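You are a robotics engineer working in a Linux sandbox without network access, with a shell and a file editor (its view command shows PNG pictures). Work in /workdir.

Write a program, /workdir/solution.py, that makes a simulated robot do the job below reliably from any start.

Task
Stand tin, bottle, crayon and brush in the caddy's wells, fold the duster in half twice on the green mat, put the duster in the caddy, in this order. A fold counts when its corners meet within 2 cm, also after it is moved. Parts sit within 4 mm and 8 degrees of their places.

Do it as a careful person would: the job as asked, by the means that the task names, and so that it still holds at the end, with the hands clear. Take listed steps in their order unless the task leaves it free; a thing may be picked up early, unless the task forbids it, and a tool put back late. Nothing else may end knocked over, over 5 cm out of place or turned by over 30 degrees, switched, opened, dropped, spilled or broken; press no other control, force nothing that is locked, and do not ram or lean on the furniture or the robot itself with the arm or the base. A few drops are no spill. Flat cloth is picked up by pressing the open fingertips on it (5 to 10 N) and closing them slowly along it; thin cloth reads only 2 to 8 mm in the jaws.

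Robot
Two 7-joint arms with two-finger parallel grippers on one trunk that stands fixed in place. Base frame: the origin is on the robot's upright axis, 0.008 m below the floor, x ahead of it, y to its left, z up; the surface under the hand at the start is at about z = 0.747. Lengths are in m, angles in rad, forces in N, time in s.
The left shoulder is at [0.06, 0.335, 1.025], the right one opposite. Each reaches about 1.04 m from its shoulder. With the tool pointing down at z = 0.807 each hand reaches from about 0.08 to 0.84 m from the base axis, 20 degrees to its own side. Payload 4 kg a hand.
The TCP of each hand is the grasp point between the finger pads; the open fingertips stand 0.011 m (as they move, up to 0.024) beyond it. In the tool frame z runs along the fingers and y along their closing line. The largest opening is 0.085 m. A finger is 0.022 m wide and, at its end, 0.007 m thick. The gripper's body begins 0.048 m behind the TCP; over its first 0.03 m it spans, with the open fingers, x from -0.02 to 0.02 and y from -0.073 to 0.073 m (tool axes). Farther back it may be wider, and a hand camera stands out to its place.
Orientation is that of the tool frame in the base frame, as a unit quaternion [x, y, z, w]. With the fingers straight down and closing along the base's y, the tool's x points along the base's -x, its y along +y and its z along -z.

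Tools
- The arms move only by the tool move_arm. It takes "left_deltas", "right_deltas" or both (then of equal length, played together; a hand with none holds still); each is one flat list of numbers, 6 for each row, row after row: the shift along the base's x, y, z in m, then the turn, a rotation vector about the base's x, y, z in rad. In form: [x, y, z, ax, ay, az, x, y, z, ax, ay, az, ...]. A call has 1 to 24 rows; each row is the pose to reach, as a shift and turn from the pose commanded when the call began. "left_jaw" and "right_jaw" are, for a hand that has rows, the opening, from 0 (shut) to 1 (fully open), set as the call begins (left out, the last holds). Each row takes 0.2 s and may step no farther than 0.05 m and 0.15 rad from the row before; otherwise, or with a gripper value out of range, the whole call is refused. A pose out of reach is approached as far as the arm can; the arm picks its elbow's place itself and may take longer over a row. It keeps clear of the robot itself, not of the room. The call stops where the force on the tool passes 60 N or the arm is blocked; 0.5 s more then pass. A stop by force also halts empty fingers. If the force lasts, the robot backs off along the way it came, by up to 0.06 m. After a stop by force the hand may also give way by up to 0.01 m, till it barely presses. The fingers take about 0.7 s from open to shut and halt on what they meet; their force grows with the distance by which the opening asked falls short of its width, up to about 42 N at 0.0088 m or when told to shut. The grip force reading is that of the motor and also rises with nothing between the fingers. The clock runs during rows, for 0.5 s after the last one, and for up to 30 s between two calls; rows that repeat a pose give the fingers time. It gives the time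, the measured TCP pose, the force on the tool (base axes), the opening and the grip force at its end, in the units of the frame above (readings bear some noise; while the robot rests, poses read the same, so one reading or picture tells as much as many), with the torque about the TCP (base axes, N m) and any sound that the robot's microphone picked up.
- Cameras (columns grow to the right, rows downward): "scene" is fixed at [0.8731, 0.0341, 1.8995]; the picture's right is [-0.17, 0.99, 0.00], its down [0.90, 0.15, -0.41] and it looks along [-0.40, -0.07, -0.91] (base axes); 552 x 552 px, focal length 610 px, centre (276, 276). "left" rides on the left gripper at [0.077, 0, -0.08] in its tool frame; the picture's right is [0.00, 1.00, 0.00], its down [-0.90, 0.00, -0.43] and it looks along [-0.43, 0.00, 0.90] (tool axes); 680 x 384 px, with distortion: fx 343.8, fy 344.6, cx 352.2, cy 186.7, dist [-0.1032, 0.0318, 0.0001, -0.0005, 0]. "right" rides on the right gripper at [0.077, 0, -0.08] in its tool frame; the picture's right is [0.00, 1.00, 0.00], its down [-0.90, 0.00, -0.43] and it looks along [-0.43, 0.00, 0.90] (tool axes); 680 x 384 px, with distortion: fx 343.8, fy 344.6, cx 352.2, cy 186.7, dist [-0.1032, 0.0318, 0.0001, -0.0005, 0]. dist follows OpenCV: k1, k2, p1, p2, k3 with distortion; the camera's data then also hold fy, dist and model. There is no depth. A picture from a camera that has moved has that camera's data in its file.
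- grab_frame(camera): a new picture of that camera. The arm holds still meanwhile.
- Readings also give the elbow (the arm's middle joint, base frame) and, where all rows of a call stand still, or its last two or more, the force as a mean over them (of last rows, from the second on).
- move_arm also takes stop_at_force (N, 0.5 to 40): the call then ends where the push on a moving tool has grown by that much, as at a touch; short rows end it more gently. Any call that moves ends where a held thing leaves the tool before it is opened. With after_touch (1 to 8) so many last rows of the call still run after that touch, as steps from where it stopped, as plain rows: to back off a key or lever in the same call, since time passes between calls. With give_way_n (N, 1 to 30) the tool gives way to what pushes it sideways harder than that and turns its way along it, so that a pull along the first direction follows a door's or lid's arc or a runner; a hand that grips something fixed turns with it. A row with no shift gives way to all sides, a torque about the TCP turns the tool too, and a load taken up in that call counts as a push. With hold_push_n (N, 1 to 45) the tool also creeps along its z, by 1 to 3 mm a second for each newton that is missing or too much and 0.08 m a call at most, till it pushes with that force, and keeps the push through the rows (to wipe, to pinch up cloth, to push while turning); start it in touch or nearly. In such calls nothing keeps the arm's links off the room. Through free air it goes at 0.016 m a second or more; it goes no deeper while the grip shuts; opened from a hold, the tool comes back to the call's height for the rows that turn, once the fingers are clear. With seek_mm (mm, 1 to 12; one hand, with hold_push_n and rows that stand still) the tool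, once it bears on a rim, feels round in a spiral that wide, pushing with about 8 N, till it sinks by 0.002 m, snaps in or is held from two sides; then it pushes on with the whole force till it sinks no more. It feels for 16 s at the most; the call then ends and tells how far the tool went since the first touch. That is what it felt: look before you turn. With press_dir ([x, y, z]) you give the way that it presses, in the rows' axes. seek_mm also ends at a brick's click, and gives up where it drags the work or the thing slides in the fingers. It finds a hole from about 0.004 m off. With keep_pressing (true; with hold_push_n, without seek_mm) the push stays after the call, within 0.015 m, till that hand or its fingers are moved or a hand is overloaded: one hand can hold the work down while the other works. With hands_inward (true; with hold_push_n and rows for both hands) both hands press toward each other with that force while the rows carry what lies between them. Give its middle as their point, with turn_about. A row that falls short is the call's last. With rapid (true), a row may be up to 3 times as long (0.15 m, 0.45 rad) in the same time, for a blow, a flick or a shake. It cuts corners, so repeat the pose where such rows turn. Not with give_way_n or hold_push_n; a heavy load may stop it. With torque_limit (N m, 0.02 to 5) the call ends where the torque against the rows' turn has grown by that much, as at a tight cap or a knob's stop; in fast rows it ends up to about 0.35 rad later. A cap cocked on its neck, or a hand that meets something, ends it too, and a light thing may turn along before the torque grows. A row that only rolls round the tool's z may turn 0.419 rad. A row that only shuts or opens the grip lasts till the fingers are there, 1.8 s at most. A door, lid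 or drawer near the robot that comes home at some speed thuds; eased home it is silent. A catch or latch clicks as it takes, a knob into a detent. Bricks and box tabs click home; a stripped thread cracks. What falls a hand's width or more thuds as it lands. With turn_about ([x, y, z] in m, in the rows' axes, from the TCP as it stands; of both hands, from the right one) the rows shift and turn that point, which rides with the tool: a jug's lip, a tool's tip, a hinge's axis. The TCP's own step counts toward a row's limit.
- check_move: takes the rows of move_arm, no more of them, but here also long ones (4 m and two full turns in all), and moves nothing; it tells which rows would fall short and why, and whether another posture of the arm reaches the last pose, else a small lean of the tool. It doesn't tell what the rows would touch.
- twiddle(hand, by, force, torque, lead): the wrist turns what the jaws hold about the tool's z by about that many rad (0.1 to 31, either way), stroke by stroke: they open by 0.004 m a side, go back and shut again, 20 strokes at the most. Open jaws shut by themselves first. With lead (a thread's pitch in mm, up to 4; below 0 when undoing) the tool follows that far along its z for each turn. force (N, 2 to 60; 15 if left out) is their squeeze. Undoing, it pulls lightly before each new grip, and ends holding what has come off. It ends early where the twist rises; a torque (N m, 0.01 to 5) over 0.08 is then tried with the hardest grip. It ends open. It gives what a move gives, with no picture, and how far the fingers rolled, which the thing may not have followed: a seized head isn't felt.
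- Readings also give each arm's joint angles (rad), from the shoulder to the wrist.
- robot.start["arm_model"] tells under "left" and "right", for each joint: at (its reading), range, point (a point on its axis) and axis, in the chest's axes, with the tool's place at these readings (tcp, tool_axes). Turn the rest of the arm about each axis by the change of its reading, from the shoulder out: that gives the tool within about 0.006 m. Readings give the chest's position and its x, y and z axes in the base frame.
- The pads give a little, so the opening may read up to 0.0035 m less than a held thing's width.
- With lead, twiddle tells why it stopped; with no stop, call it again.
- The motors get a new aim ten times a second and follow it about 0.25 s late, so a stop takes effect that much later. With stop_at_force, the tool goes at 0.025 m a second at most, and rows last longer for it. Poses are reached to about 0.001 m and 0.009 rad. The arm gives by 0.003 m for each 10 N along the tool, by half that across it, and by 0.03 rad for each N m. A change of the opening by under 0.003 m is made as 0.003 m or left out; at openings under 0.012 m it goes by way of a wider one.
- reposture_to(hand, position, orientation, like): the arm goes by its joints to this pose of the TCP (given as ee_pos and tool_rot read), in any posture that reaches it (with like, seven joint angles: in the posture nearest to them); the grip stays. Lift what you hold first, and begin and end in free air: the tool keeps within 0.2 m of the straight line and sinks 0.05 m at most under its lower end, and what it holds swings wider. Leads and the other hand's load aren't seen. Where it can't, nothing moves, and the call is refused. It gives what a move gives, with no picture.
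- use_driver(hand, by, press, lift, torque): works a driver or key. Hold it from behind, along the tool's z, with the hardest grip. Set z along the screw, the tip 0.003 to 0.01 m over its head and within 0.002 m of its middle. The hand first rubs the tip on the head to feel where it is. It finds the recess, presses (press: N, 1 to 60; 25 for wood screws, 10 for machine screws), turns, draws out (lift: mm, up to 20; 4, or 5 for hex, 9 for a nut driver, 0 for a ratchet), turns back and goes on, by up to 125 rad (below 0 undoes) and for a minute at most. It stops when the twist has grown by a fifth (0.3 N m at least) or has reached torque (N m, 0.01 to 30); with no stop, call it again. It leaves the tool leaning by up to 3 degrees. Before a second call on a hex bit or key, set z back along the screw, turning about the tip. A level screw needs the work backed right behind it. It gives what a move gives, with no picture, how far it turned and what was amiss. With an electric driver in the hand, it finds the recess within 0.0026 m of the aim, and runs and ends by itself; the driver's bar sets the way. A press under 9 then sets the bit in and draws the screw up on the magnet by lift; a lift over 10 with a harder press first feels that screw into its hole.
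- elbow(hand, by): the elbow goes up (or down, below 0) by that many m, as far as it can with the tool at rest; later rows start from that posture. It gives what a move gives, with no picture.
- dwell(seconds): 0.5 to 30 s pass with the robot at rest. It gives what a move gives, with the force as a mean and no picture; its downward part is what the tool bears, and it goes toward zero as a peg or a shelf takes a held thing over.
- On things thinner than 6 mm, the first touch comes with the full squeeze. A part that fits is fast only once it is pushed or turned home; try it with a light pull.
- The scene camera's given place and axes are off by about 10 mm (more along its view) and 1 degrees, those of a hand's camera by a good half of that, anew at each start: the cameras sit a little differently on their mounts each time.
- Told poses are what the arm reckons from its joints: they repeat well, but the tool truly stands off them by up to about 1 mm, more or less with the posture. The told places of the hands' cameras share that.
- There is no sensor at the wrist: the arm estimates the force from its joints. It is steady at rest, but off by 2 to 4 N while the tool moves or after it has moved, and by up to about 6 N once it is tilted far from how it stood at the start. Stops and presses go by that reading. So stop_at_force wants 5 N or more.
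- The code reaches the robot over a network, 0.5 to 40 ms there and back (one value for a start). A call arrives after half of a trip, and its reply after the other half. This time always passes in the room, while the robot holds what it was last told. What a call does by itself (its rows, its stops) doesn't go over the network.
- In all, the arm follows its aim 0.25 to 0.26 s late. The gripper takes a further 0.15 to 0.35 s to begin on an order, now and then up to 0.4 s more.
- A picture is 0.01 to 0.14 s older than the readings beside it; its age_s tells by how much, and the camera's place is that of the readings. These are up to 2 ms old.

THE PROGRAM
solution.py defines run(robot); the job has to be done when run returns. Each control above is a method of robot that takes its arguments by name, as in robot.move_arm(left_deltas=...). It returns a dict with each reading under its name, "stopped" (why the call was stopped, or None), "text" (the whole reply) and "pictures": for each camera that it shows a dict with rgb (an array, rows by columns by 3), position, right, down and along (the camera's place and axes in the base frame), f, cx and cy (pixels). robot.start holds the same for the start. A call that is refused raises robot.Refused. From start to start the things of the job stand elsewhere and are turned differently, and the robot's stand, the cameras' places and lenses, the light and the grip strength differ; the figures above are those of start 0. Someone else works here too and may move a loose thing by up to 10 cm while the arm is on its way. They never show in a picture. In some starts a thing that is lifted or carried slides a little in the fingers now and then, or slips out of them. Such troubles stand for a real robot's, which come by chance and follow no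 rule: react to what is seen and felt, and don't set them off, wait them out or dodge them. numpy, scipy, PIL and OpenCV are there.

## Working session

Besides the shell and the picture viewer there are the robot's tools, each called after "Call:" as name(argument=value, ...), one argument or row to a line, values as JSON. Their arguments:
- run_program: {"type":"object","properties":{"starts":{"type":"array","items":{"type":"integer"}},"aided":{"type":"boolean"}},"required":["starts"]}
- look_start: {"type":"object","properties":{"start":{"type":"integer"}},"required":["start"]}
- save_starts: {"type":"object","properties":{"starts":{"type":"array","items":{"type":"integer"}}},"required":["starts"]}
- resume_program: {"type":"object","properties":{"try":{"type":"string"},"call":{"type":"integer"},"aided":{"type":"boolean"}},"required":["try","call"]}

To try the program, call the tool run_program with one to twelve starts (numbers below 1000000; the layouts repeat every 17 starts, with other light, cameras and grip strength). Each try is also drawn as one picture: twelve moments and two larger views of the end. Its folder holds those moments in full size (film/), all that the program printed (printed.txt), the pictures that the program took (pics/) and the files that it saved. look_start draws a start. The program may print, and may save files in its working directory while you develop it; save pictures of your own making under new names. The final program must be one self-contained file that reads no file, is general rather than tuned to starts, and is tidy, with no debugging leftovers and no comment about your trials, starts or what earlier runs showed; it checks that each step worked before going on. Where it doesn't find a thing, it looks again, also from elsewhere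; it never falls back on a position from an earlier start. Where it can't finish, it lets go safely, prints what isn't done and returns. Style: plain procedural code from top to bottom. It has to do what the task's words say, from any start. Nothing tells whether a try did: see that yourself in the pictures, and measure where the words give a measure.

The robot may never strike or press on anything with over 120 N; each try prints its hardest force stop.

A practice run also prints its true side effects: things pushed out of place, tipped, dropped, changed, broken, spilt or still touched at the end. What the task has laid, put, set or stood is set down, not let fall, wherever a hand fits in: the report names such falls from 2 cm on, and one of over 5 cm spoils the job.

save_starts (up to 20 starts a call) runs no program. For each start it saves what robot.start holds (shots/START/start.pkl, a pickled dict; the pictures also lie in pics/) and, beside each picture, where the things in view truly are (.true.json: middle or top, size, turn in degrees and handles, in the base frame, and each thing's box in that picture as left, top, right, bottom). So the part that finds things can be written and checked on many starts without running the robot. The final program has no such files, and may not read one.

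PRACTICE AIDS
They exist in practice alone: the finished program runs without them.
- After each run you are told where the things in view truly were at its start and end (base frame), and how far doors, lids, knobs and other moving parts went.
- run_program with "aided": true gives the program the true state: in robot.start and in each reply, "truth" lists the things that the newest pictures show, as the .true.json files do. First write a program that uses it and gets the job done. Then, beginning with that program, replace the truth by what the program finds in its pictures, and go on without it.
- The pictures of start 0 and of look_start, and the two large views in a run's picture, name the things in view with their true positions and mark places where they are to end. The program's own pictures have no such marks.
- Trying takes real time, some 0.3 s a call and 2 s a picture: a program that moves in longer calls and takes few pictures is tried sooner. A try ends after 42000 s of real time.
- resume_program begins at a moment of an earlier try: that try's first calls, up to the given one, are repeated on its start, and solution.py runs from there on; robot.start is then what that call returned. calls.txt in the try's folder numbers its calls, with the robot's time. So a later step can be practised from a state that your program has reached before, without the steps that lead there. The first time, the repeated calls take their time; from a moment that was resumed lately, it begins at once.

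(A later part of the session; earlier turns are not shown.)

```bash
cd /workdir; cat dev/h_fold.py dev/z_run.py dev/x_dbg.py
```

```text
# ---------------------------------------------------------------- folding the duster

def bounds(sight, along):
    """The middle of the smallest rectangle round the outline, that of its axes which is nearest to `along`, and its size along and across that."""
    angle = np.radians(cv2.minAreaRect((1000 * sight["line"][:, :2]).astype(np.float32))[2])
    frame = [0, 0, bearing(along) + wrap(angle - bearing(along), np.pi / 2)]
    points = local(frame, sight["line"])
    return placed(frame, (points.min(0) + points.max(0)) / 2), heading(frame[2]), np.ptp(points, axis=0)[:2]


def fold_once(tips):
    """Lift the open duster by its middle line, so that its halves hang together, and lay them down as one.

    The crease comes toward the robot, and the right hand keeps hold of it. Gives the sight of it and the way the crease faces, or None."""
    aside = workplace([0.56, 0.19, 0])[1]
    centre = at_height(workplace([0.48 + 0.45 * aside, aside, 0]), 0)
    middles = (tips + np.roll(tips, 1, 0)) / 2
    k = np.argmax(local(S["work"], middles)[:, 1])
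    line = middles[k] - middles[k - 2]
    along, crease = unit(line + np.cross(UP, middles[k - 1] - middles[k - 3])), -heading(bearing(centre + [0.2, 0, 0]))
    spin = wrap(bearing(crease) - np.pi / 2 - bearing(along))
    ridges = {hand: (tips.mean(0) - SENSE[hand] * (line @ along / 2 - 0.035) * along, bearing(along)) for hand in HANDS}
    if not (take_cloth(ridges, spin, either_way=False) and lay_out(HANDS, spin, centre + 0.06 * crease, crease, SIDE / 2 - 0.02, comb=0.04, roll=0.45, over=0.01)):
        return None
    release(["left"], 0.045 * crease)
    travel("left", *overlook("left", centre), JAW)
    sight = read_duster([look("left")], centre, 0.36)
    if sight["area"] < 0.38 * SIDE ** 2:
        return None
    _, crease, size = bounds(sight, crease)
    print('FOLD1', size.round(3), 'area %.3f' % (sight["area"] / SIDE ** 2), gaps())  # DBG
    return (sight, crease) if np.hypot(2 * size[0] - SIDE, size[1] - SIDE) < 0.03 else None


def farthest(line, out):
    """The tip of an outline along `out`; where two layers end a little apart, the point between their tips."""
    return np.mean([line[np.argmax(line @ heading(bearing(out) + aside))] for aside in (-0.5, 0.5)], 0)


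def corner_of(hand, near, first, second):
    """The outermost corner of the layers near this place along two directions, from the hand's camera; or None."""
    line = read_duster([look(hand)], near, 0.08)["line"]
    if not len(line):
        return None
    line = line[np.linalg.norm(line - line[np.argmax(line @ (first + second))], axis=1) < 0.035]
    return at_height((line @ first).max() * first + (line @ second).max() * second, 0)


def corner_on_pad(hand, out):
    """How far the corner that lies on the finger toward `out` reaches up its pad, and beyond its middle; or None."""
    (place, axes), view = tool_pose(hand), look(hand)
    beyond, depth = [each.ravel() for each in np.meshgrid(np.arange(-0.004, 0.045, 0.0005), np.arange(0.004, 0.04, 0.0005))]
    pad = np.stack([beyond, np.full_like(depth, np.sign(axes[:, 1] @ out) * (opening(hand) / 2 - 0.002)), tip_reach(opening(hand)) - depth], 1)
    cloth = sample(colours(view)["cloth"], project(view, place + pad @ axes.T)) > 0.9
    k = np.argmax(np.where(cloth, beyond + depth, -1))
    return (depth[k], beyond[k]) if cloth.sum() > 100 else None


def scoop_pose(spot, along, out, height=0.002, width=JAW):
    """The tool pose that leans toward `out`, with its camera toward `along` and its lower fingertip at the spot."""
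    axes = turn(SCOOP * np.cross(UP, out)) @ tool_axes(bearing(along))
    return tip_pose(spot - width / 2 * np.cos(SCOOP) * out, height, axes, width)


def scoop_jaws(hand, spot, along, out, width):
    """Bring the jaws to this opening in steps, the lower finger staying at the spot."""
    for step in np.linspace(opening(hand), width, int(abs(width - opening(hand)) / 0.015) + 2)[1:]:
        if step > opening(hand):
            go(hand, *scoop_pose(spot, along, out, 0.004, step))
        set_jaw(hand, step, wait=2 if step else 4)
        go(hand, *scoop_pose(spot, along, out, 0.004, step))


def trace_crease(corner, along, out):
    """Let the crease run through the right hand's opened fingers up to this corner, and close on it there."""
    spot = corner - 0.016 * out - 0.018 * along
    held = at_height(fingertips("right"), 0)
    scoop_jaws("right", held, along, out, 0.028)
    if not go("right", *scoop_pose(spot - 0.05 * along, along, out, width=0.028), speed=0.06, wait=1):
        return False
    corner = corner_of("right", corner, along, out)
    if corner is None:
        return False
    spot += ((corner - spot) @ along - 0.018) * along
    go("right", *scoop_pose(spot, along, out, width=0.028), speed=0.04, wait=1)
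    S['oc']('crease', "right")  # DBG
    scoop_jaws("right", spot, along, out, 0.0)
    return holds_cloth("right")


def trace_hem(spot, corner, along, out):
    """Slip a finger of the left hand under the hem where it is raised, run it along to the corner, and close on both layers.

    Gives where the corner is in the fingers, as corner_on_pad does."""
    way_in = [scoop_pose(spot + step, along, out, height) for step, height in (
        (0.08 * out, 0.1), (0.06 * out, 0.02), (0.04 * out, 0.002), (0.0, 0.002), (0.025 * along, 0.002))]
    if not (travel("left", *way_in[0], JAW) and move(speed=0.07, wait=1, left=way_in[1:])):
        return None
    corner = corner_of("left", corner, along, out)
    if corner is None:
        return None
    spot = corner - 0.012 * along - 0.015 * out
    grip = go("left", *scoop_pose(spot, along, out), speed=0.04, wait=1) and corner_on_pad("left", out)
    S['oc']('traced %s' % mm(grip or 0), "left")  # DBG
    if grip:
        scoop_jaws("left", spot, along, out, 0.0)
    return grip if holds_cloth("left") else None


def fold_again(sight, crease):
    """Take the left end of the halved duster by its crease and its loose corners, and turn that half over onto the other.

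    Tells whether the hands held it all the way."""
    way = np.cross(UP, crease)
    closed, loose, target = [farthest(sight["line"], unit(out)) for out in (crease - way, -crease - way, way - crease)]
    oc = watcher(target, way)  # DBG
    S['oc'] = oc  # DBG

    def axes(hand, angle):
        if hand == "left":
            return turn((0.6 * np.cos(angle) + 0.15) * np.cross(way, UP)) @ tool_axes(bearing(-crease))
        return turn(0.65 * np.cross(UP, crease)) @ tool_axes(bearing(-way) - angle)

    def turn_over(marks):
        goals = {"left": target - (np.clip(grip[0], 0.012, 0.021) - 0.008) * way + grip[1] * crease, "right": target - 0.017 * way + (SIDE / 2 - 0.028) * crease}
        return move(speed=0.08, wait=1, **{hand: [
            reaching_pose(hand, starts[hand] + part * (goals[hand] - starts[hand]), height, axes(hand, angle))
            for part, height, angle in marks] for hand in HANDS}) and all(map(holds_cloth, HANDS))

    travel("left", *scoop_pose(closed - 0.14 * way - 0.08 * crease, -crease, -way, 0.15))
    if not trace_crease(closed, -way, crease):
        return False
    starts = {"right": fingertips("right") + 0.01 * way - 0.02 * crease}
    go("right", *reaching_pose("right", starts["right"], 0.065, axes("right", 0.3)), speed=0.05, wait=1)
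    grip = trace_hem(starts["right"] - 0.018 * crease, loose, -crease, -way)
    if not grip:
        return False
    oc('closed', 'left')  # DBG
    starts["left"] = fingertips("left")
    if not turn_over([(0.15, 0.045, 1.0), (0.35, 0.085, 1.4), (0.55, 0.095, 1.9), (0.75, 0.07, 2.4), (0.88, 0.04, 2.8)]):
        return False
    target = corner_of("left", target, way, -crease)
    oc('aim %s' % target, 'left')  # DBG
    if target is None or not turn_over([(1.0, 0.005, 3.14)]):
        return False
    oc('down', 'left')  # DBG
    set_jaw("right", 0.016)
    go("right", *reaching_pose("right", fingertips("right") + 0.02 * crease, 0.01, axes("right", 3.14), 0.016), speed=0.05)
    go("right", *reaching_pose("right", fingertips("right") + 0.03 * crease + 0.02 * way, 0.05, axes("right", 3.14), 0.016), speed=0.05)
    oc('right off', 'left')  # DBG
    park("right")
    shift("left", 0.003 * UP, width=0.014, wait=4)
    go("left", *reaching_pose("left", fingertips("left") + 0.012 * way, 0.04, axes("left", 3.14), 0.016), speed=0.05)
    oc('away', 'left')  # DBG
    return True


def take_folded(sight, crease):
    """Raise the folded duster's closed corner with the left hand, run a finger of the right under the creases to their end, and close on it.

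    Tells whether the right hand holds all layers there."""
    way = np.cross(UP, crease)
    out, along, slant = unit(crease + way), unit(way - crease), (turn(0.15 * UP) @ way, turn(0.15 * UP) @ crease)
    closed, corner = farthest(sight["line"], -along), farthest(sight["line"], out)
    oc = watcher(farthest(sight["line"], along), way)  # DBG
    park("left")
    waiting = corner - 0.06 * way + 0.07 * crease
    reposture("right", *scoop_pose(waiting, *slant, 0.13), like=[0.9, 0.6, 0.0, 2.0, -1.0, -0.5, -1.4])
    if not (go("right", *scoop_pose(waiting, *slant, 0.08), JAW) and nip_corner("left", closed, -along, -out)):
        return False
    oc('nipped', 'left')  # DBG
    held, axes = closed - 0.005 * crease, turn(0.65 * np.cross(way, UP)) @ tool_axes(bearing(-out) - 0.15)
    go("left", *reaching_pose("left", held, 0.07, axes), speed=0.05, wait=1)
    oc('raised', 'right', 0.12)  # DBG
    line = read_duster([look("right")], corner, 0.12)["line"]
    if not (len(line) and holds_cloth("left")):
        return False
    corner = farthest(line, out)
    edge = heading(bearing(corner - held))
    entry, spot = held + 0.05 * edge - 0.014 * crease, corner - 0.016 * out + 0.008 * along
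    if not move(speed=0.06, right=[scoop_pose(place, *slant, height) for place, height in (
            (entry + 0.06 * crease + 0.03 * way, 0.02), (entry + 0.05 * crease, 0.002), (entry, 0.002), (entry, 0.002),
            (corner - 0.045 * edge - 0.018 * crease, 0.002))]):
        shift("right", 0.04 * way + 0.01 * crease + 0.003 * UP, speed=0.08)
        return False
    go("left", *reaching_pose("left", held - 0.026 * along, 0.008, axes), speed=0.05)
    oc('under', 'right', 0.1)  # DBG
    move(speed=0.04, wait=1, right=[scoop_pose(spot - 0.012 * way, *slant), scoop_pose(spot, along, out)])
    print('on pad', mm(corner_on_pad("right", out) or 0)); oc('traced', 'right')  # DBG
    scoop_jaws("right", spot, along, out, 0.0)
    set_jaw("left", 0.016)
    shift("left", -0.04 * way + 0.03 * UP, speed=0.06)
    park("left")
    if not (holds_cloth("right") and carry_cloth(["right"], [(spot - 0.025 * out, 0.045, 0.0, 0.5 * along)], speed=0.06, wait=1)):
        return False
    view = look("right")
    left_lying = sample(colours(view)["cloth"], project(view, level_grid(spot - 0.004 * out, 0.008, 0.002, 0.001))).mean()
    oc('lifted %.2f' % left_lying, 'right', 0.1)  # DBG
    if left_lying > 0.3:
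        go("right", *scoop_pose(spot, along, out, 0.006, 0.0), speed=0.06)
    return left_lying <= 0.3


def lay_in_tray(out):
    """Hang the folded duster from the held corner, which points along `out`, and draw it into the tray over a corner of the rim.

    Tells whether it lies there as it was folded."""
    hold, length, tray = at_height(fingertips("right"), 0), SIDE / np.sqrt(2) - 0.028, placed(S["caddy"], TRAY)
    direction = max((heading(S["caddy"][2] + quarter * np.pi / 4) for quarter in (1, 3)), key=lambda each: each @ out)
    lifts = [(hold - back * out, height, 0.0, roll * np.cross(UP, out)) for back, height, roll in (
        (0.01, 0.07, 0.4), (0.09, length, 0.1), (0.1, length + 0.1, 0.0))]
    spin = wrap(bearing(direction) - bearing(out))
    if not (carry_cloth(["right"], lifts, speed=0.08, wait=2) and lay_out(
            ["right"], spin, tray + 0.072 * direction + 0.006 * np.cross(UP, direction), direction, length, roll=0.4, floor=TRAY_FLOOR + 0.002, over=0.08)):
        return False
    print('LAID', opening('right'))  # DBG
    release(["right"], 0.025 * direction)
    sight = see_duster(tray)
    size, reach = bounds(sight, direction)[2], np.abs(local(S["caddy"], sight["line"]) - TRAY)[:, :2].max()
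    print('STOWED', size.round(3), 'area %.3f' % (sight["area"] / SIDE ** 2), gaps(), round(reach, 3), 'off', mm(local([*tray[:2], bearing(direction)], bounds(sight, direction)[0])), 'turn %.0f' % np.degrees(wrap(bearing(bounds(sight, direction)[1]) - S["caddy"][2], np.pi / 2)))  # DBG
    print('   own', own(direction))  # DBG
    return np.abs(size - SIDE / 2).max() < 0.025 and reach < TRAY_HALF + 0.008


def stow_duster(sight, crease):
    """Take the twice folded duster off the mat and lay it in the tray. Tells whether it lies there as it was folded."""
    for _ in range(4):
        check_caddy([0, 0, CADDY_TOP])
        sight = see_duster(sight["line"].mean(0))
        _, crease, size = bounds(sight, crease)
        print('FOLD2', size.round(3), 'area %.3f' % (sight["area"] / SIDE ** 2), gaps(), own(np.cross(UP, crease)))  # DBG
        if np.abs(size - SIDE / 2).max() > 0.018:
            return False
        if take_folded(sight, crease):
            return lay_in_tray(unit(crease + np.cross(UP, crease)))
        put_down()
    return False


def put_duster_away():
    """Spread the duster, fold it twice and stow it; where a step goes wrong, begin again with spreading it."""
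    S["work"] = workplace([0.53, 0.12, 0])
    print('CLOTH', S["work"].round(3))  # DBG
    for attempt in range(8):
        tips = spread_duster(np.vstack([S["heap"], at_height(S["work"], 0)]).mean(0), anew=attempt > 0)
        print('FLAT', S["now"]["time"])  # DBG
        halved = fold_once(tips)
        if halved and fold_again(*halved) and stow_duster(*halved):
            return
        print('REDO', S["now"]["time"], [opening(h) for h in HANDS]); peek()  # DBG
        put_down()
        if S["now"]["time"] > S.get('redo', 1e9): break  # DBG
    raise RuntimeError("the duster would not stay folded")


# ---------------------------------------------------------------- the job

def give_up():
    """Lower what the hands still hold till it bears, and let go of it."""
    for hand in HANDS:
        if 0.0012 < opening(hand) < 0.06:
            shift(hand, min(S["table"] + 0.01 - fingertips(hand)[2], 0) * UP, stop_at_force=6)
            let_go(hand, opening(hand))


def run(robot):
    S.clear()
    S.update(robot=robot, now=robot.start, table=TABLE_GUESS, poses={}, mount={camera: np.zeros(6) for camera in HANDS + ("scene",)})
    S.update(limit=800, redo=650, n=turn_number())  # DBG
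    to_do = [f"stand the {name} in its well" for name in THINGS] + ["fold the duster twice and put it in the caddy"]
    try:
        learn_bench()
        for name in THINGS:
            stand_thing(name)
            to_do.pop(0)
        put_duster_away()
        to_do.pop(0)
        to_do += [f"stand the {name} in its well" for name in THINGS if not stands_in_well(name)]
    except (RuntimeError, robot.Refused) as trouble:
        print("Stopped:", trouble)
        give_up()
    except Exception:  # DBG
        import traceback; traceback.print_exc(file=LOG); traceback.print_exc()  # DBG
    for hand in HANDS:
        park(hand)
    for step in to_do:
        print("Not done:", step)
    save()  # DBG


import pickle, time, sys
PICS = []
NAMES = {'tin': 'wax tin', 'bottle': 'oil bottle', 'crayon': 'filler crayon', 'brush': 'buffing brush'}
np.set_printoptions(suppress=True, linewidth=200)
def keep(view, reply):
    f = sys._getframe(2); tags = []
    while f is not None and len(tags) < 3: tags.append(f.f_code.co_name); f = f.f_back
    PICS.append(dict(view, truth=reply.get('truth'), tag='<'.join(tags), t=S['now']['time'], S={k: (dict(v) if isinstance(v, dict) else v) for k, v in S.items() if k not in ('robot', 'now', 'truth', 'oc')}))
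    for t in reply.get('truth') or []:
        S.setdefault('truth', {})[t['name'] + ('' if 'centre' in t else ' top')] = t
def tr(name, key=None):
    t = S.get('truth', {}).get(NAMES.get(name, name))
    if t is None: return np.nan if key else ''
    return np.array(t[key]) if key else ' '.join(str(t[k]) for k in ('centre', 'yaw', 'tilt', 'own_corners', 'lies_open') if k in t)
def save():
    pickle.dump(PICS, open('pics.pkl', 'wb'))
def say(tag, h):
    n = S['now']
    extra = [l for l in n['text'].split('\n') if not l.startswith(('left_', 'right_', 'time', 'chest', 'left joints', 'right joints'))]
    print(tag, n['time'], h, n[h + '_ee_pos'], 'F', n[h + '_ft_force'], 'w', n[h + '_gripper_width'], 'gf', n[h + '_gripper_force'], 'q', np.round(n[h + '_joint angles'], 1).tolist(), [e[:150] for e in extra] or '')
_print = print
LOG = open('log.txt', 'w')
def print(*a):
    _print('%3d' % len(PICS), *a, file=LOG, flush=True)

MOVES = open('moves.txt', 'w')
def trace(paths):
    n = S['now']
    for h in paths: _print(len(PICS), n['time'], h, n[h + '_ee_pos'], np.round(n[h + '_joint angles'], 1).tolist(), n[h + '_ft_force'], n[h + '_gripper_width'], file=MOVES, flush=True)

def ortho(views, centre, half, n=360):
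    g = level_grid(centre, half, 2 * half / n, 0.001)[:n, :n][::-1, ::-1]
    num = den = 0
    for k, v in enumerate(views):
        px = project(v, g); w = (sample(unhidden(v), px) + 1e-3) * sample(np.ones(v['rgb'].shape[:2]), px) * (1 if k == 0 else 1e-2)
        num = num + sample(v['rgb'], px) * w[..., None]; den = den + w[..., None]
    a = np.ascontiguousarray((num / np.maximum(den, 1e-9)).astype(np.uint8))
    return a, lambda p: (int((centre[1] + half - p[1]) / (2 * half) * n - .5), int((centre[0] + half - p[0]) / (2 * half) * n - .5))
def sketch(s, centre, half):
    if half > .3 and len(s['line']): centre = (s['line'].max(0) + s['line'].min(0)) / 2; half = max(.13, np.ptp(s['line'], axis=0).max() / 2 + .03)
    a, px = ortho(s['views'], centre, half)
    for p in s['line'][::2]: cv2.circle(a, px(p), 0, (0, 255, 255))
    for c in s['corners']: cv2.circle(a, px(c['tip']), 3, (255, 0, 0)); cv2.putText(a, '%d' % (100 * c['rating']), px(c['tip']), 0, .45, (255, 255, 255))
    oc = tr('duster', 'own_corners')
    if np.ndim(oc):
        for p in oc: cv2.drawMarker(a, px(p), (0, 0, 255), cv2.MARKER_CROSS, 7)
        for c in s['corners']:
            if c['rating'] > .08: print('      corner', c['tip'][:2].round(3), 'r %.2f' % c['rating'], np.round(c['info'], 1), np.round(c['lengths'], 2), 'd %.0f' % (1000 * np.linalg.norm(oc - c['tip'], axis=1).min()))
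    print('  duster area %.4f' % s['area'], tr('duster'))
    cv2.putText(a, str(len(PICS)), (3, 14), 0, .5, (255, 255, 255))
    cv2.imwrite('d%03d.png' % len(PICS), a[..., ::-1])
def peek():
    a = look('scene')['rgb']; a = cv2.resize(a[60:500, 80:520], (360, 360), interpolation=cv2.INTER_AREA)
    print('  peek', [opening(h) for h in HANDS], tr('duster'))
    cv2.putText(a, str(len(PICS)), (3, 14), 0, .5, (255, 255, 255)); cv2.imwrite('d%03d.png' % len(PICS), a[..., ::-1])
def resume(robot):
    import glob
    d = min((pickle.load(open(f, 'rb')) for f in glob.glob('/workdir/dev/rp/*.pkl')), key=lambda d: abs(d['t'] - robot.start['time']) / 100 + np.linalg.norm(d['p'] - robot.start['left_ee_pos']))
    S.clear(); S.update(d['S']); S.update(robot=robot, now=robot.start); S.setdefault('grip', {})
def snap(hand, p, half=0.06):
    v = look(hand); c = project(v, p); r = int(half * v['f'] / np.linalg.norm(p - v['position']))
    a = cv2.getRectSubPix(v['rgb'], (2 * r, 2 * r), (float(c[0]), float(c[1]))); a = cv2.resize(a, (360, 360), interpolation=cv2.INTER_CUBIC)
    cv2.putText(a, str(len(PICS)), (3, 14), 0, .5, (255, 255, 255)); cv2.imwrite('d%03d.png' % len(PICS), a[..., ::-1])
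def gaps():
    c = tr('duster', 'own_corners')
    if not np.ndim(c): return ''
    return 'gaps %s z %s' % ([int(1000 * np.linalg.norm(c[i] - c[j])) for i, j in ((0, 1), (2, 3), (1, 2), (3, 0), (0, 2), (1, 3))], (1000 * (c[:, 2] - S['table'])).round())
def mm(a): return np.round(1000 * np.array(a)).astype(int)
def peek():
    v = look('scene'); p = tr('duster', 'centre'); c = project(v, p); r = int(0.22 * v['f'] / np.linalg.norm(p - v['position']))
    a = cv2.getRectSubPix(v['rgb'], (2 * r, 2 * r), (float(c[0]), float(c[1]))); a = cv2.resize(a, (360, 360), interpolation=cv2.INTER_CUBIC)
    print('  peek', [opening(h) for h in HANDS], gaps())
    cv2.putText(a, str(len(PICS)), (3, 14), 0, .5, (255, 255, 255)); cv2.imwrite('d%03d.png' % len(PICS), a[..., ::-1])
def own(out):
    c = tr('duster', 'own_corners')
    return mm(local([*c.mean(0)[:2], bearing(out)], c)).tolist() if np.ndim(c) else ''
def turn_number():
    import os
    k = len(os.listdir('/workdir/dev/count')); open('/workdir/dev/count/%d' % k, 'w'); return k
def watcher(origin, way):
    frame = [*origin[:2], bearing(way)]
    def oc(tag, hand='scene', half=0.07):
        peek() if hand == 'scene' else snap(hand, fingertips(hand), half)
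        c = tr('duster', 'own_corners')
        print('  ', tag, mm(local(frame, c)).tolist() if np.ndim(c) else '', [opening(h) for h in HANDS])
    return oc
def kinks():
    c = tr('duster', 'own_corners')
    if not np.ndim(c): return ''
    d = c[0] - c.mean(0)
    r = min((least_squares(lambda p: (p[:2] + SIDE / 2 ** .5 * np.array([heading(p[2] + sg * k * np.pi / 2)[:2] for k in range(4)]) - c[:, :2]).ravel(), np.r_[c.mean(0)[:2], bearing(d)], loss='cauchy', f_scale=.005) for sg in (1, -1)), key=lambda r: r.cost)
    return ' '.join('%d/%d' % (1000 * e, 1000 * z) for e, z in zip(np.linalg.norm(r.fun.reshape(4, 2), axis=1), c[:, 2] - S['table']))
def peek():
    v = look('scene'); p = tr('duster', 'centre'); p = p if np.ndim(p) else at_height(S['work'], 0); c = project(v, p); r = int(0.25 * v['f'] / np.linalg.norm(p - v['position']))
    a = cv2.getRectSubPix(v['rgb'], (2 * r, 2 * r), (float(c[0]), float(c[1]))); a = cv2.resize(a, (360, 360), interpolation=cv2.INTER_CUBIC)
    print('  peek', [opening(h) for h in HANDS], gaps())
    cv2.putText(a, str(len(PICS)), (3, 14), 0, .5, (255, 255, 255)); cv2.imwrite('d%03d.png' % len(PICS), a[..., ::-1])
def show(tag, p):
    v = PICS[-1]; a = v['rgb'].copy(); c = tr('duster', 'own_corners')
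    if np.ndim(c):
        for q in project(v, c): cv2.drawMarker(a, (int(q[0]), int(q[1])), (0, 0, 255), cv2.MARKER_CROSS, 7)
    if p is not None: cv2.circle(a, tuple(int(x) for x in project(v, p)), 4, (255, 0, 0))
    print('  ', tag, None if p is None else mm(p - S['table'] * UP), '' if p is None or not np.ndim(c) else 'err %s next %d' % (mm(p - c[np.argmin(c[:, 2])]), 1000 * np.diff(np.sort(c[:, 2]))[0]), [opening(h) for h in HANDS])
    a = np.ascontiguousarray(a[:360, 172:532][::(1 if v['down'][2] < 0.5 else -1), ::(1 if v['down'][2] < 0.5 else -1)]); cv2.putText(a, '%d %s' % (len(PICS), tag), (3, 14), 0, .5, (255, 255, 255)); cv2.imwrite('d%03d.png' % len(PICS), a[..., ::-1])
VARS = [dict(pitch=0.75, depth=0.02, gape=0.03, off=0.05), dict(pitch=0.4, depth=0.015, gape=0.04, off=0.05), dict(pitch=0.75, depth=0.01, gape=0.04, off=0.05)]
```

```bash
cd /workdir; cat dev/e_sight.py dev/g_air.py dev/g_spread.py
```

```text
# ---------------------------------------------------------------- seeing the duster

def workplace(near):
    """The frame of a square as large as the duster that lies on the mat, clear of the caddy and close to this place."""
    rim = local(S["mat"], placed(S["caddy"], outline(*CADDY_HALF, 0, 0, 0.01)[0]))
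    ahead, aside, _ = local(S["mat"], near)
    ahead = max(ahead, -MAT_HALF[0] + 0.055 + SIDE / 2)
    aside = np.clip(aside, rim[:, 1].max() + 0.06 + SIDE / 2, MAT_HALF[1] - 0.04 - SIDE / 2)
    return np.r_[placed(S["mat"], [ahead, aside, 0])[:2], S["mat"][2]]


def duster_outline(views, centre, half):
    """The duster's outline as points 2 mm apart, anticlockwise, and for each whether the mat shows beside it."""
    grid = level_grid(centre, half, 0.001, 0.001)
    cloth, seen = True, False
    for view in views:
        pixels = project(view, grid)
        shows = sample(unhidden(view), pixels) > 0.99
        cloth, seen = cloth & ((sample(colours(view)["cloth"], pixels) > 0.6) | ~shows), seen | shows
    seen &= (np.abs(local(S["mat"], grid)[..., :2]) < MAT_HALF - 0.004).all(-1) | (ground(grid) > 0)
    patch = largest_patch(cv2.morphologyEx((cloth & seen).astype(np.uint8), cv2.MORPH_OPEN, np.ones((3, 3))))
    if patch.sum() < 800:
        return np.zeros((0, 3)), np.zeros(0, bool)
    column, row = max(cv2.findContours(patch.astype(np.uint8), cv2.RETR_EXTERNAL, cv2.CHAIN_APPROX_NONE)[0], key=len)[:, 0].T
    line = ndimage.gaussian_filter1d(grid[row, column], 1.5, axis=0, mode="wrap")
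    run = np.cumsum(np.linalg.norm(line - np.roll(line, 1, 0), axis=1))
    picks = np.searchsorted(run, np.arange(0, run[-1], 0.002))
    return line[picks], cv2.erode(seen.astype(np.uint8), np.ones((5, 5)), borderValue=0)[row, column][picks] > 0


def fit_line(points):
    """A point on the line through these points, its direction along them and how far they stray from it."""
    middle = points.mean(0)
    along = np.linalg.svd(points - middle, full_matrices=False)[2][0]
    along = along * np.sign(along @ (points[-1] - points[0]))
    return middle, along, np.cross(points - middle, along)[:, 2].std()


def find_corners(views, line, clear):
    """The pointed places of an outline, each with its tip, its two sides and how much it looks like a flat corner (0 to 1)."""
    if len(line) < 50:
        return []
    back, ahead = unit(np.roll(line, 12, 0) - line), unit(np.roll(line, -12, 0) - line)
    angles = np.arctan2(np.cross(ahead, back)[:, 2], (ahead * back).sum(1)) % (2 * np.pi)
    corners = []
    for i in np.flatnonzero((angles < 2.45) & (angles == ndimage.minimum_filter1d(angles, 21, mode="wrap")) & clear):
        arms = [np.take(line, i + way * np.arange(3, min(160, len(line) // 2)), axis=0, mode="wrap") for way in (1, -1)]
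        (first, along, stray), (second, other, other_stray) = [fit_line(arm[:17]) for arm in arms]
        angle = np.arctan2(np.cross(along, other)[2], along @ other)
        tip = first + along * np.cross(second - first, other)[2] / max(np.sin(angle), 0.1)
        blunt = np.linalg.norm(tip - line[i])
        tip = tip if blunt < 0.008 else line[i]
        lengths = [next((0.002 * n for n in range(10, len(arm), 3) if fit_line(arm[:n])[2] > 0.0007 + 0.000012 * n), 0.002 * len(arm)) for arm in arms]
        wedge = tip + np.array([a * along + b * other for a in np.arange(0.005, 0.055, 0.0025) for b in np.arange(0.005, 0.06 - a, 0.0025)])
        shades = [sample(cv2.GaussianBlur(contrast_image(view), (0, 0), 1.0), project(view, wedge)) for view in views
                  if sample(unhidden(view), project(view, wedge)).min() > 0.99]
        uneven = np.mean([np.linalg.norm(shade.std(0)) for shade in shades]) if shades else 3.0
        height = max(end_height(views, tip, -unit(3 * a + b)) for a, b in ((along, other), (other, along)))
        doubt = np.sum(np.square([(angle - np.pi / 2) / 0.15, max(stray, other_stray) / 0.0012, blunt / 0.008, uneven / 4, height / 0.007]))
        corners.append(dict(tip=tip, index=i, sides=(along, other), lengths=lengths, angle=angle, inward=unit(along + other), rating=1 / (1 + doubt),
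                            pointed=1.05 < angle < 1.85 and blunt < 0.006))
        corners[-1]["info"] = (np.degrees(angle), 1000 * max(stray, other_stray), 1000 * blunt, uneven, 1000 * height)  # DBG
    return corners


def end_height(views, end, out):
    """How high the duster stands where it ends along `out`, from how differently the two cameras see that end."""
    grid = level_grid(end, 0.04, 0.0005, 0.001)
    reaches, slopes = [], []
    for view in views:
        camera = camera_pose(view)[0]
        patch = largest_patch(sample(colours(view)["cloth"], project(view, grid)) > 0.6)
        reaches.append((grid[patch] @ out).max(initial=end @ out))
        slopes.append((end - camera) @ out / (camera[2] - S["table"]))
    return (reaches[0] - reaches[-1]) * (slopes[0] - slopes[-1]) / max((slopes[0] - slopes[-1]) ** 2, 0.1)


def read_duster(views, centre, half):
    line, clear = duster_outline(views, centre, half)
    area = np.cross(line, np.roll(line, -1, 0))[:, 2].sum() / 2
    sight = dict(views=views, line=line, clear=clear, area=area, corners=find_corners(views, line, clear))
    sketch(sight, centre, half)  # DBG
    return sight


def overlook(hand, centre):
    """The pose from which the hand's camera looks down on this place from the hand's own side."""
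    yaw = S["work"][2] - SENSE[hand] * np.pi / 2
    place = at_height(centre, 0.35) + 0.14 * heading(yaw)
    return place, reaching(hand, place, tool_axes(yaw))


def see_duster(centre):
    """Look down on the duster from both sides, with both hands empty."""
    for _ in range(3):
        travel_both({hand: overlook(hand, centre) for hand in HANDS}, JAW)
        sight = read_duster([look(hand) for hand in HANDS], centre, 0.36)
        if sight["area"] > 0.008 and np.linalg.norm((sight["line"].mean(0) - centre)[:2]) < 0.13:
            S["heap"] = np.zeros((0, 3))
            return sight
        if sight["area"] <= 0.008:
            note_duster(survey("left"))
        centre = (sight["line"] if sight["area"] > 0.008 else np.vstack([S["heap"], centre])).mean(0)
    raise RuntimeError("the duster was not found")


# ---------------------------------------------------------------- shaking the duster out

def hem_ridges(sight):
    """Places just inside the outline, each with the bearing that leads inward; first those likeliest to be on a bare hem, a little way from a corner."""
    line, choices = sight["line"], []
    shades = [cv2.GaussianBlur(contrast_image(view), (0, 0), 1.0) for view in sight["views"]]
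    for i in range(0, len(line), 4):
        middle, along, stray = fit_line(np.take(line, i + np.arange(-13, 14), axis=0, mode="wrap"))
        inward = np.cross(UP, along)
        patch = middle + np.array([a * along + b * inward for a in np.arange(-0.026, 0.027, 0.003) for b in np.arange(0.006, 0.03, 0.003)])
        uneven = np.mean([np.linalg.norm(sample(shade, project(view, patch)).std(0)) for view, shade in zip(sight["views"], shades)])
        nearness = max((np.sqrt(corner["rating"]) * np.interp(np.linalg.norm(middle - corner["tip"]), [0.04, 0.07, 0.11, 0.14], [0, 1, 1, 0])
                        for corner in sight["corners"] if max(unit(middle - corner["tip"]) @ side for side in corner["sides"]) > 0.97), default=0.0)
        choices.append(((0.1 + nearness) / np.sqrt(1 + (stray / 0.001) ** 2 + (uneven / 4) ** 2), middle + 0.017 * inward, bearing(-inward)))
    return [choice[1:] for choice in sorted(choices, key=lambda choice: -choice[0])]


def side_pose(point, around, distance, dip=0.0):
    """The pose from which the right hand's camera, beneath the hand, looks across at the point from this far and this far around."""
    axes = tool_axes(0.3 * around - np.pi / 2, dip - LEVEL)
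    return point - distance * heading(np.pi / 2 + around) + (0.2 * dip - 0.06) * UP - axes @ [0.077, 0, -0.08], axes


def lowest_point(views, centre, half, step):
    """The lowest point of the hanging duster within this box, as all these pictures agree on it; or None."""
    grid = centre + np.stack(np.meshgrid(*[np.arange(-each, each + step / 2, step) for each in half], indexing="ij"), -1)
    solid = np.all([sample(colours(view)["cloth aloft"], project(view, grid)) > 0.1 for view in views], 0)
    points = grid[solid & largest_patch(ndimage.binary_dilation(solid))]
    if len(points) < 50 or points[:, 2].min() < grid[..., 2].min() + step:
        return None
    return points[points[:, 2] < points[:, 2].min() + 0.003].mean(0)


def take_lowest_corner():
    """Close the right hand on the lowest corner of the duster that hangs from the left. Tells whether it holds it."""
    middle, axes = at_height(fingertips("left"), 0.32), tool_axes(-np.pi / 2, -LEVEL)
    reposture("right", *side_pose(middle, 0.0, 0.34), like=[0.0, 0.6, 0.0, 1.7, -1.4, 1.5, -0.6])
    for spin in (0.0, 0.9, -1.8):
        if not go("right", *side_pose(middle, 0.0, 0.34), JAW) or spin and not carry_cloth(["left"], [(middle, HANG, spin, 0.0)], wait=8):
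            return False
        views = [look("right")]
        tip = lowest_point(views, middle, (0.15, 0, 0.16), 0.003)
        show('far', tip)  # DBG
        if tip is None:
            return False
        for around, dip in ((0.55, 0.25), (0.0, 0.6), (-0.55, 0.25)):
            go("right", *side_pose(tip, around, 0.25, dip), wait=2)
            views.append(look("right"))
        for short in (0.07, 0.0):
            tip = lowest_point(views + ([] if short else [look("right")]), tip, (0.09, 0.11, 0.07), 0.002)
            if tip is None or not go("right", *holding_at(tip + (0.015 - short / 3) * UP + (0.035 - short) * axes[:, 2], axes), speed=0.12, wait=2):
                return False
        look("right"); show('in jaws', tip)  # DBG
        set_jaw("right", 0.03, wait=3)
        look("right"); show('half', tip)  # DBG
        set_jaw("right", 0.0)
        print('ACT', 'c' if holds_cloth("right") else 'o')  # DBG
        if holds_cloth("right"):
            return True
    return False


def holding_at(point, axes):
    """The tool pose that has the shut fingertips at this point."""
    return point - tip_reach(0) * axes[:, 2], axes


def hand_over(top):
    """Raise the right hand's corner to this point, the duster's other end coming down, and let that go.

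    The right hand ends pointing so far down that one hem hangs straight from its fingertips. Tells whether it held."""
    upper, lower = fingertips("left"), fingertips("right")
    aside = top + [-0.05, 0.2, -0.16]
    if not move(speed=0.16, wait=1,
                left=[holding_at((upper + aside) / 2 + [-0.06, 0.08, 0], tool_axes(-0.5, 0.7)), holding_at(aside, tool_axes(-1.0, 0.7))],
                right=[holding_at((lower + top) / 2, turn([LEVEL, 0, 0]) @ tool_axes(0.0)), holding_at(top, tool_axes(np.pi / 2, STOOP))]):
        return False
    set_jaw("left", JAW)
    shift("left", [0.02, 0.05, 0.06])
    return holds_cloth("right")


def run_down_hem():
    """Put the left hand's fingers loosely round the hem under the right hand's corner, slide them down to the next corner and close them.

    Tells whether both hands hold."""
    def oc(tag):  # DBG
        look("left"); show(tag, None); c = tr('duster', 'own_corners'); p, a = tool_pose("left")  # DBG
        if np.ndim(c): print('      C', mm((c[np.argmax(c[:, 2])] - fingertips("right")) @ tool_pose("right")[1]), 'BD', mm((c[np.argsort(c[:, 2])[1:3]] - fingertips("left")) @ a).tolist())  # DBG
    corner, hem = fingertips("right") + np.array([[0.015, 0, -0.033], [-0.011, 0, -0.005]]) @ tool_pose("right")[1].T
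    entry, axes = hem + [0, -0.019, -0.018], tool_axes(-np.pi / 2, LEVEL)
    if not go("left", *holding_at(entry + [0, 0.11, 0], axes), 0.04, wait=3):
        return False
    if not go("left", *holding_at(entry, axes), speed=0.08, wait=1):
        return False
    oc('round')  # DBG
    set_jaw("left", 0.007)
    for point in (entry - 0.05 * UP, corner + [0, 0.045, 0.035 - SIDE]):
        if not any(go("left", *holding_at(point, axes), 0.007, speed=0.07) for _ in range(3)):
            return False
    set_jaw("left", 0.0)
    oc('shut')  # DBG
    return all(map(holds_cloth, HANDS))


def lay_by_hem():
    """Swing the hem that the hands hold from upright to level, lay the duster out away from the robot, and let go.

    The left hand holds some way inside the hem, so it keeps lower in the air and farther back on the mat."""
    work, ahead = S["work"], heading(S["work"][2])
    chord, start = fingertips("left") - fingertips("right"), (fingertips("left") + fingertips("right")) / 2
    steps = [(start + part * (placed(work, [-0.12, 0, 0.42]) - start), part, UP) for part in np.linspace(0, 1, 7)[1:]]
    drops = [(placed(work, [0.135 - back, 0, height]), 1.0, outside) for back, height, outside in (
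        (0.35, 0.33, UP), (0.33, 0.29, UP), (0.24, 0.22, UP), (0.02, 0.03, ahead), (0.0, 0.012, ahead))]
    for marks in (steps, drops):
        paths = {hand: [] for hand in HANDS}
        for middle, part, outside in marks:
            level = np.cross(UP, ahead) - 0.17 * outside
            half = np.linalg.norm(chord) / 2 * unit(np.sin(part * np.pi / 2) * level + np.cos(part * np.pi / 2) * unit(chord))
            lean = STOOP * np.cross(heading(np.pi / 2 - part * np.pi / 4), UP)
            for hand, axes in (("left", tool_axes(part * work[2] - np.pi / 2, LEVEL * (1 - part))),
                               ("right", turn(lean) @ tool_axes(np.pi / 2 + part * (work[2] - 0.75 * np.pi)))):
                point = middle - SENSE[hand] * half
                paths[hand].append(reaching_pose(hand, point, point[2] - S["table"] - 0.006, axes) if part > 0.6 else holding_at(point, axes))
        if not (move(speed=0.1, wait=2, **paths) and all(map(holds_cloth, HANDS))):
            return
    release(["left"], 0.05 * ahead)


def shake_out(spot, ridge):
    """Hang the duster from this place, take its lowest corner and the next one, and lay it out by the hem between them."""
    place = at_height([0.56, max(S["work"][1] - 0.05, 0.1)], 0)
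    park("right")
    if (take_cloth({"left": (spot, ridge)}, 0.0, either_way=False) and hang_up(["left"], -wrist_yaw("left"), place, HANG)
            and take_lowest_corner() and hand_over(place + [-0.08, 0, 0.51]) and run_down_hem()):
        print('ACT h')  # DBG
        lay_by_hem()


# ---------------------------------------------------------------- spreading the duster

def corner_toward(sight, out):
    """The corner at which the outline reaches farthest along `out`, or None where it ends blunt."""
    farthest = (sight["line"] @ out).max(initial=-1)
    pointed = [corner for corner in sight["corners"] if corner["pointed"] and corner["tip"] @ out > farthest - 0.008 and corner["inward"] @ out < -0.85]
    return max(pointed, key=lambda corner: corner["rating"], default=None)


def fetch_duster(sight):
    """Lift the duster by any place at which the fingers have room, and lay it on the workplace."""
    spots = level_grid(sight["line"].mean(0), 0.2, 0.015, 0).reshape(-1, 3)
    border = sight["line"][:, :2].astype(np.float32)
    inside = np.array([cv2.pointPolygonTest(border, (float(x), float(y)), True) for x, y, _ in spots])
    for spot in spots[np.argsort(-inside)[:np.sum(inside > 0.012)]]:
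        for hand in sorted(HANDS, key=lambda each: np.linalg.norm(spot - SHOULDER[each])):
            for ridge in bearing(spot - SHOULDER[hand]) + np.array([0, 0.8, -0.8]):
                if ground(spot) < CADDY_TOP and pinch_axes(hand, spot, ridge) is not None:
                    print('   fetch', hand)  # DBG
                    park(other_hand(hand))
                    if take_cloth({hand: (spot, ridge)}, 0.0):
                        direction = heading(S["work"][2] + 0.8)
                        lay_out([hand], 0.0, at_height(S["work"], 0) + 0.19 * direction, direction, 0.24, over=0.18)
                    return


def lay_anew(sight, choice):
    """Shake the duster out, lifting it by one of the best places at its edge; where the left hand finds none, fetch it first."""
    ridges = [(spot, ridge) for spot, ridge in hem_ridges(sight) if abs(wrap(ridge - bearing(spot - SHOULDER["left"]) + 0.25)) < 2.6
              and not ground(spot) and pinch_axes("left", spot, ridge, either_way=False) is not None]
    if len(ridges) > 5:
        shake_out(*ridges[2 * choice])
    else:
        fetch_duster(sight)
    put_down()


def put_down():
    """Lay down what the hands still hold of the duster, let go, and draw the fingers out of it."""
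    if all(map(holds_cloth, HANDS)) and fingertips("right")[2] > S["table"] + 0.11:
        set_jaw("left", 0.03)
    holding = [hand for hand in HANDS if holds_cloth(hand)]
    for hand in set(HANDS) - set(holding):
        shift(hand, 0.01 * UP * (fingertips(hand)[2] < S["table"] + 0.06) - 0.07 * tool_pose(hand)[1][:, 2] * [1, 1, 0], speed=0.08)
        if holding:
            park(hand)
    if not holding:
        return
    height = max(fingertips(hand)[2] - S["table"] for hand in holding)
    middle = np.mean([fingertips(hand) for hand in holding], 0)
    if height > 0.11 or ground(middle):
        way = heading(S["work"][2]) * (0.13 if local(S["work"], middle)[0] < 0.06 else -0.13)
        centre = at_height(S["work"], 0)
        carry_cloth(holding, [(middle, np.clip(height, 0.3, 0.45), 0, 0), (centre - way, 0.3, 0, 0), (centre + way, 0.012, 0, 0)], speed=0.15)
    elif height > 0.02:
        move(speed=0.08, **{hand: [reaching_pose(hand, fingertips(hand), 0.01, tool_pose(hand)[1])] for hand in holding})
    unpinch(holding)


def diagonals(sight):
    """The four directions in which the corners of a nearly open duster should point, anticlockwise."""
    angle = np.radians(cv2.minAreaRect((1000 * sight["line"][:, :2]).astype(np.float32))[2])
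    return [heading(angle + np.pi / 4 + quarter * np.pi / 2) for quarter in range(4)]


def dog_ear(sight, out):
    """For the corner of the nearly open duster that should point along `out`: where it is folded, how deep, and the way it unfolds."""
    line = sight["line"]
    line = line[np.linalg.norm(line - line[np.argmax(line @ out)], axis=1) < 0.12]
    frame = [0, 0, bearing(out) - np.pi / 4]
    square = placed(frame, local(frame, line).max(0))
    gaps = np.linalg.norm(line - square, axis=1)
    near = line[gaps < gaps.min() + 0.004].mean(0)
    return near, gaps.min(), unit((square - near) * [1, 1, 0] + 0.01 * out)


def pull_flat(ways):
    """Draw two opposite corners apart, each from a start to an end."""
    ways = dict(zip(hands_for(ways[0][0], ways[1][0]), ways))
    travel_both({hand: touch_pose(hand, ways[hand][0], 0.12) for hand in HANDS}, 0.0)
    drag(ways)


def spread_duster(centre, anew):
    """Get the duster to lie open and flat on the mat; with `anew` it is laid out at least once. Gives its corners, anticlockwise."""
    pulls, misses = 0, 0
    rim = placed(S["caddy"], outline(*CADDY_HALF, 0, 0, 0.01)[0])
    for round_ in range(ROUNDS):
        if S["now"]["time"] > S.get('limit', 1e9): break  # DBG
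        sight = see_duster(centre)
        centre, outs, share = sight["line"].mean(0), diagonals(sight), sight["area"] / SIDE ** 2
        corners = [corner_toward(sight, out) for out in outs]
        ears = [dog_ear(sight, out) for out in outs]
        tips = np.array([corner["tip"] if corner else near + depth * out for corner, (near, depth, out) in zip(corners, ears)])
        folded = [0.0 if corner else ear[1] for corner, ear in zip(corners, ears)]
        sides = np.linalg.norm(tips - np.roll(tips, 1, 0), axis=1)
        spans = np.linalg.norm(tips[:2] - tips[2:], axis=1)
        lenience = 0.002 * min(misses, 6)
        free = sight["clear"].all() and np.linalg.norm(sight["line"][:, None] - rim, axis=-1).min() > 0.03
        nearly = free and not anew and share > 0.82 and max(folded) < 0.012 + lenience
        print('ROUND', round_, S["now"]["time"], 'area %.2f' % share, ''.join(str(int(bool(c))) for c in corners), 'h', mm([end_height(sight["views"], ear[0], out) for ear, out in zip(ears, outs)]), 'depth', mm([e[1] for e in ears]), mm(sides), mm(spans), free, kinks() if share > .8 else '')  # DBG
        if nearly and share > 0.96 - 4 * lenience and sides.min() > SIDE - 0.008 - lenience and np.ptp(spans) < 0.008 + lenience:
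            return tips
        if nearly and pulls < 2:
            ways = [(tip - (0.021 + depth) * out, tips.mean(0) + (SIDE / np.sqrt(2) - 0.019 - depth) * out)
                    for tip, depth, out in zip(tips, folded, outs)]
            for first in np.argsort(spans):
                pull_flat(ways[first::2])
            pulls, misses = pulls + 1, misses + pulls
        else:
            lay_anew(sight, round_ % 3)
            centre, anew, pulls, misses = at_height(S["work"], 0), False, 0, misses + (share > 0.88)
    raise RuntimeError("the duster would not lie flat")
```

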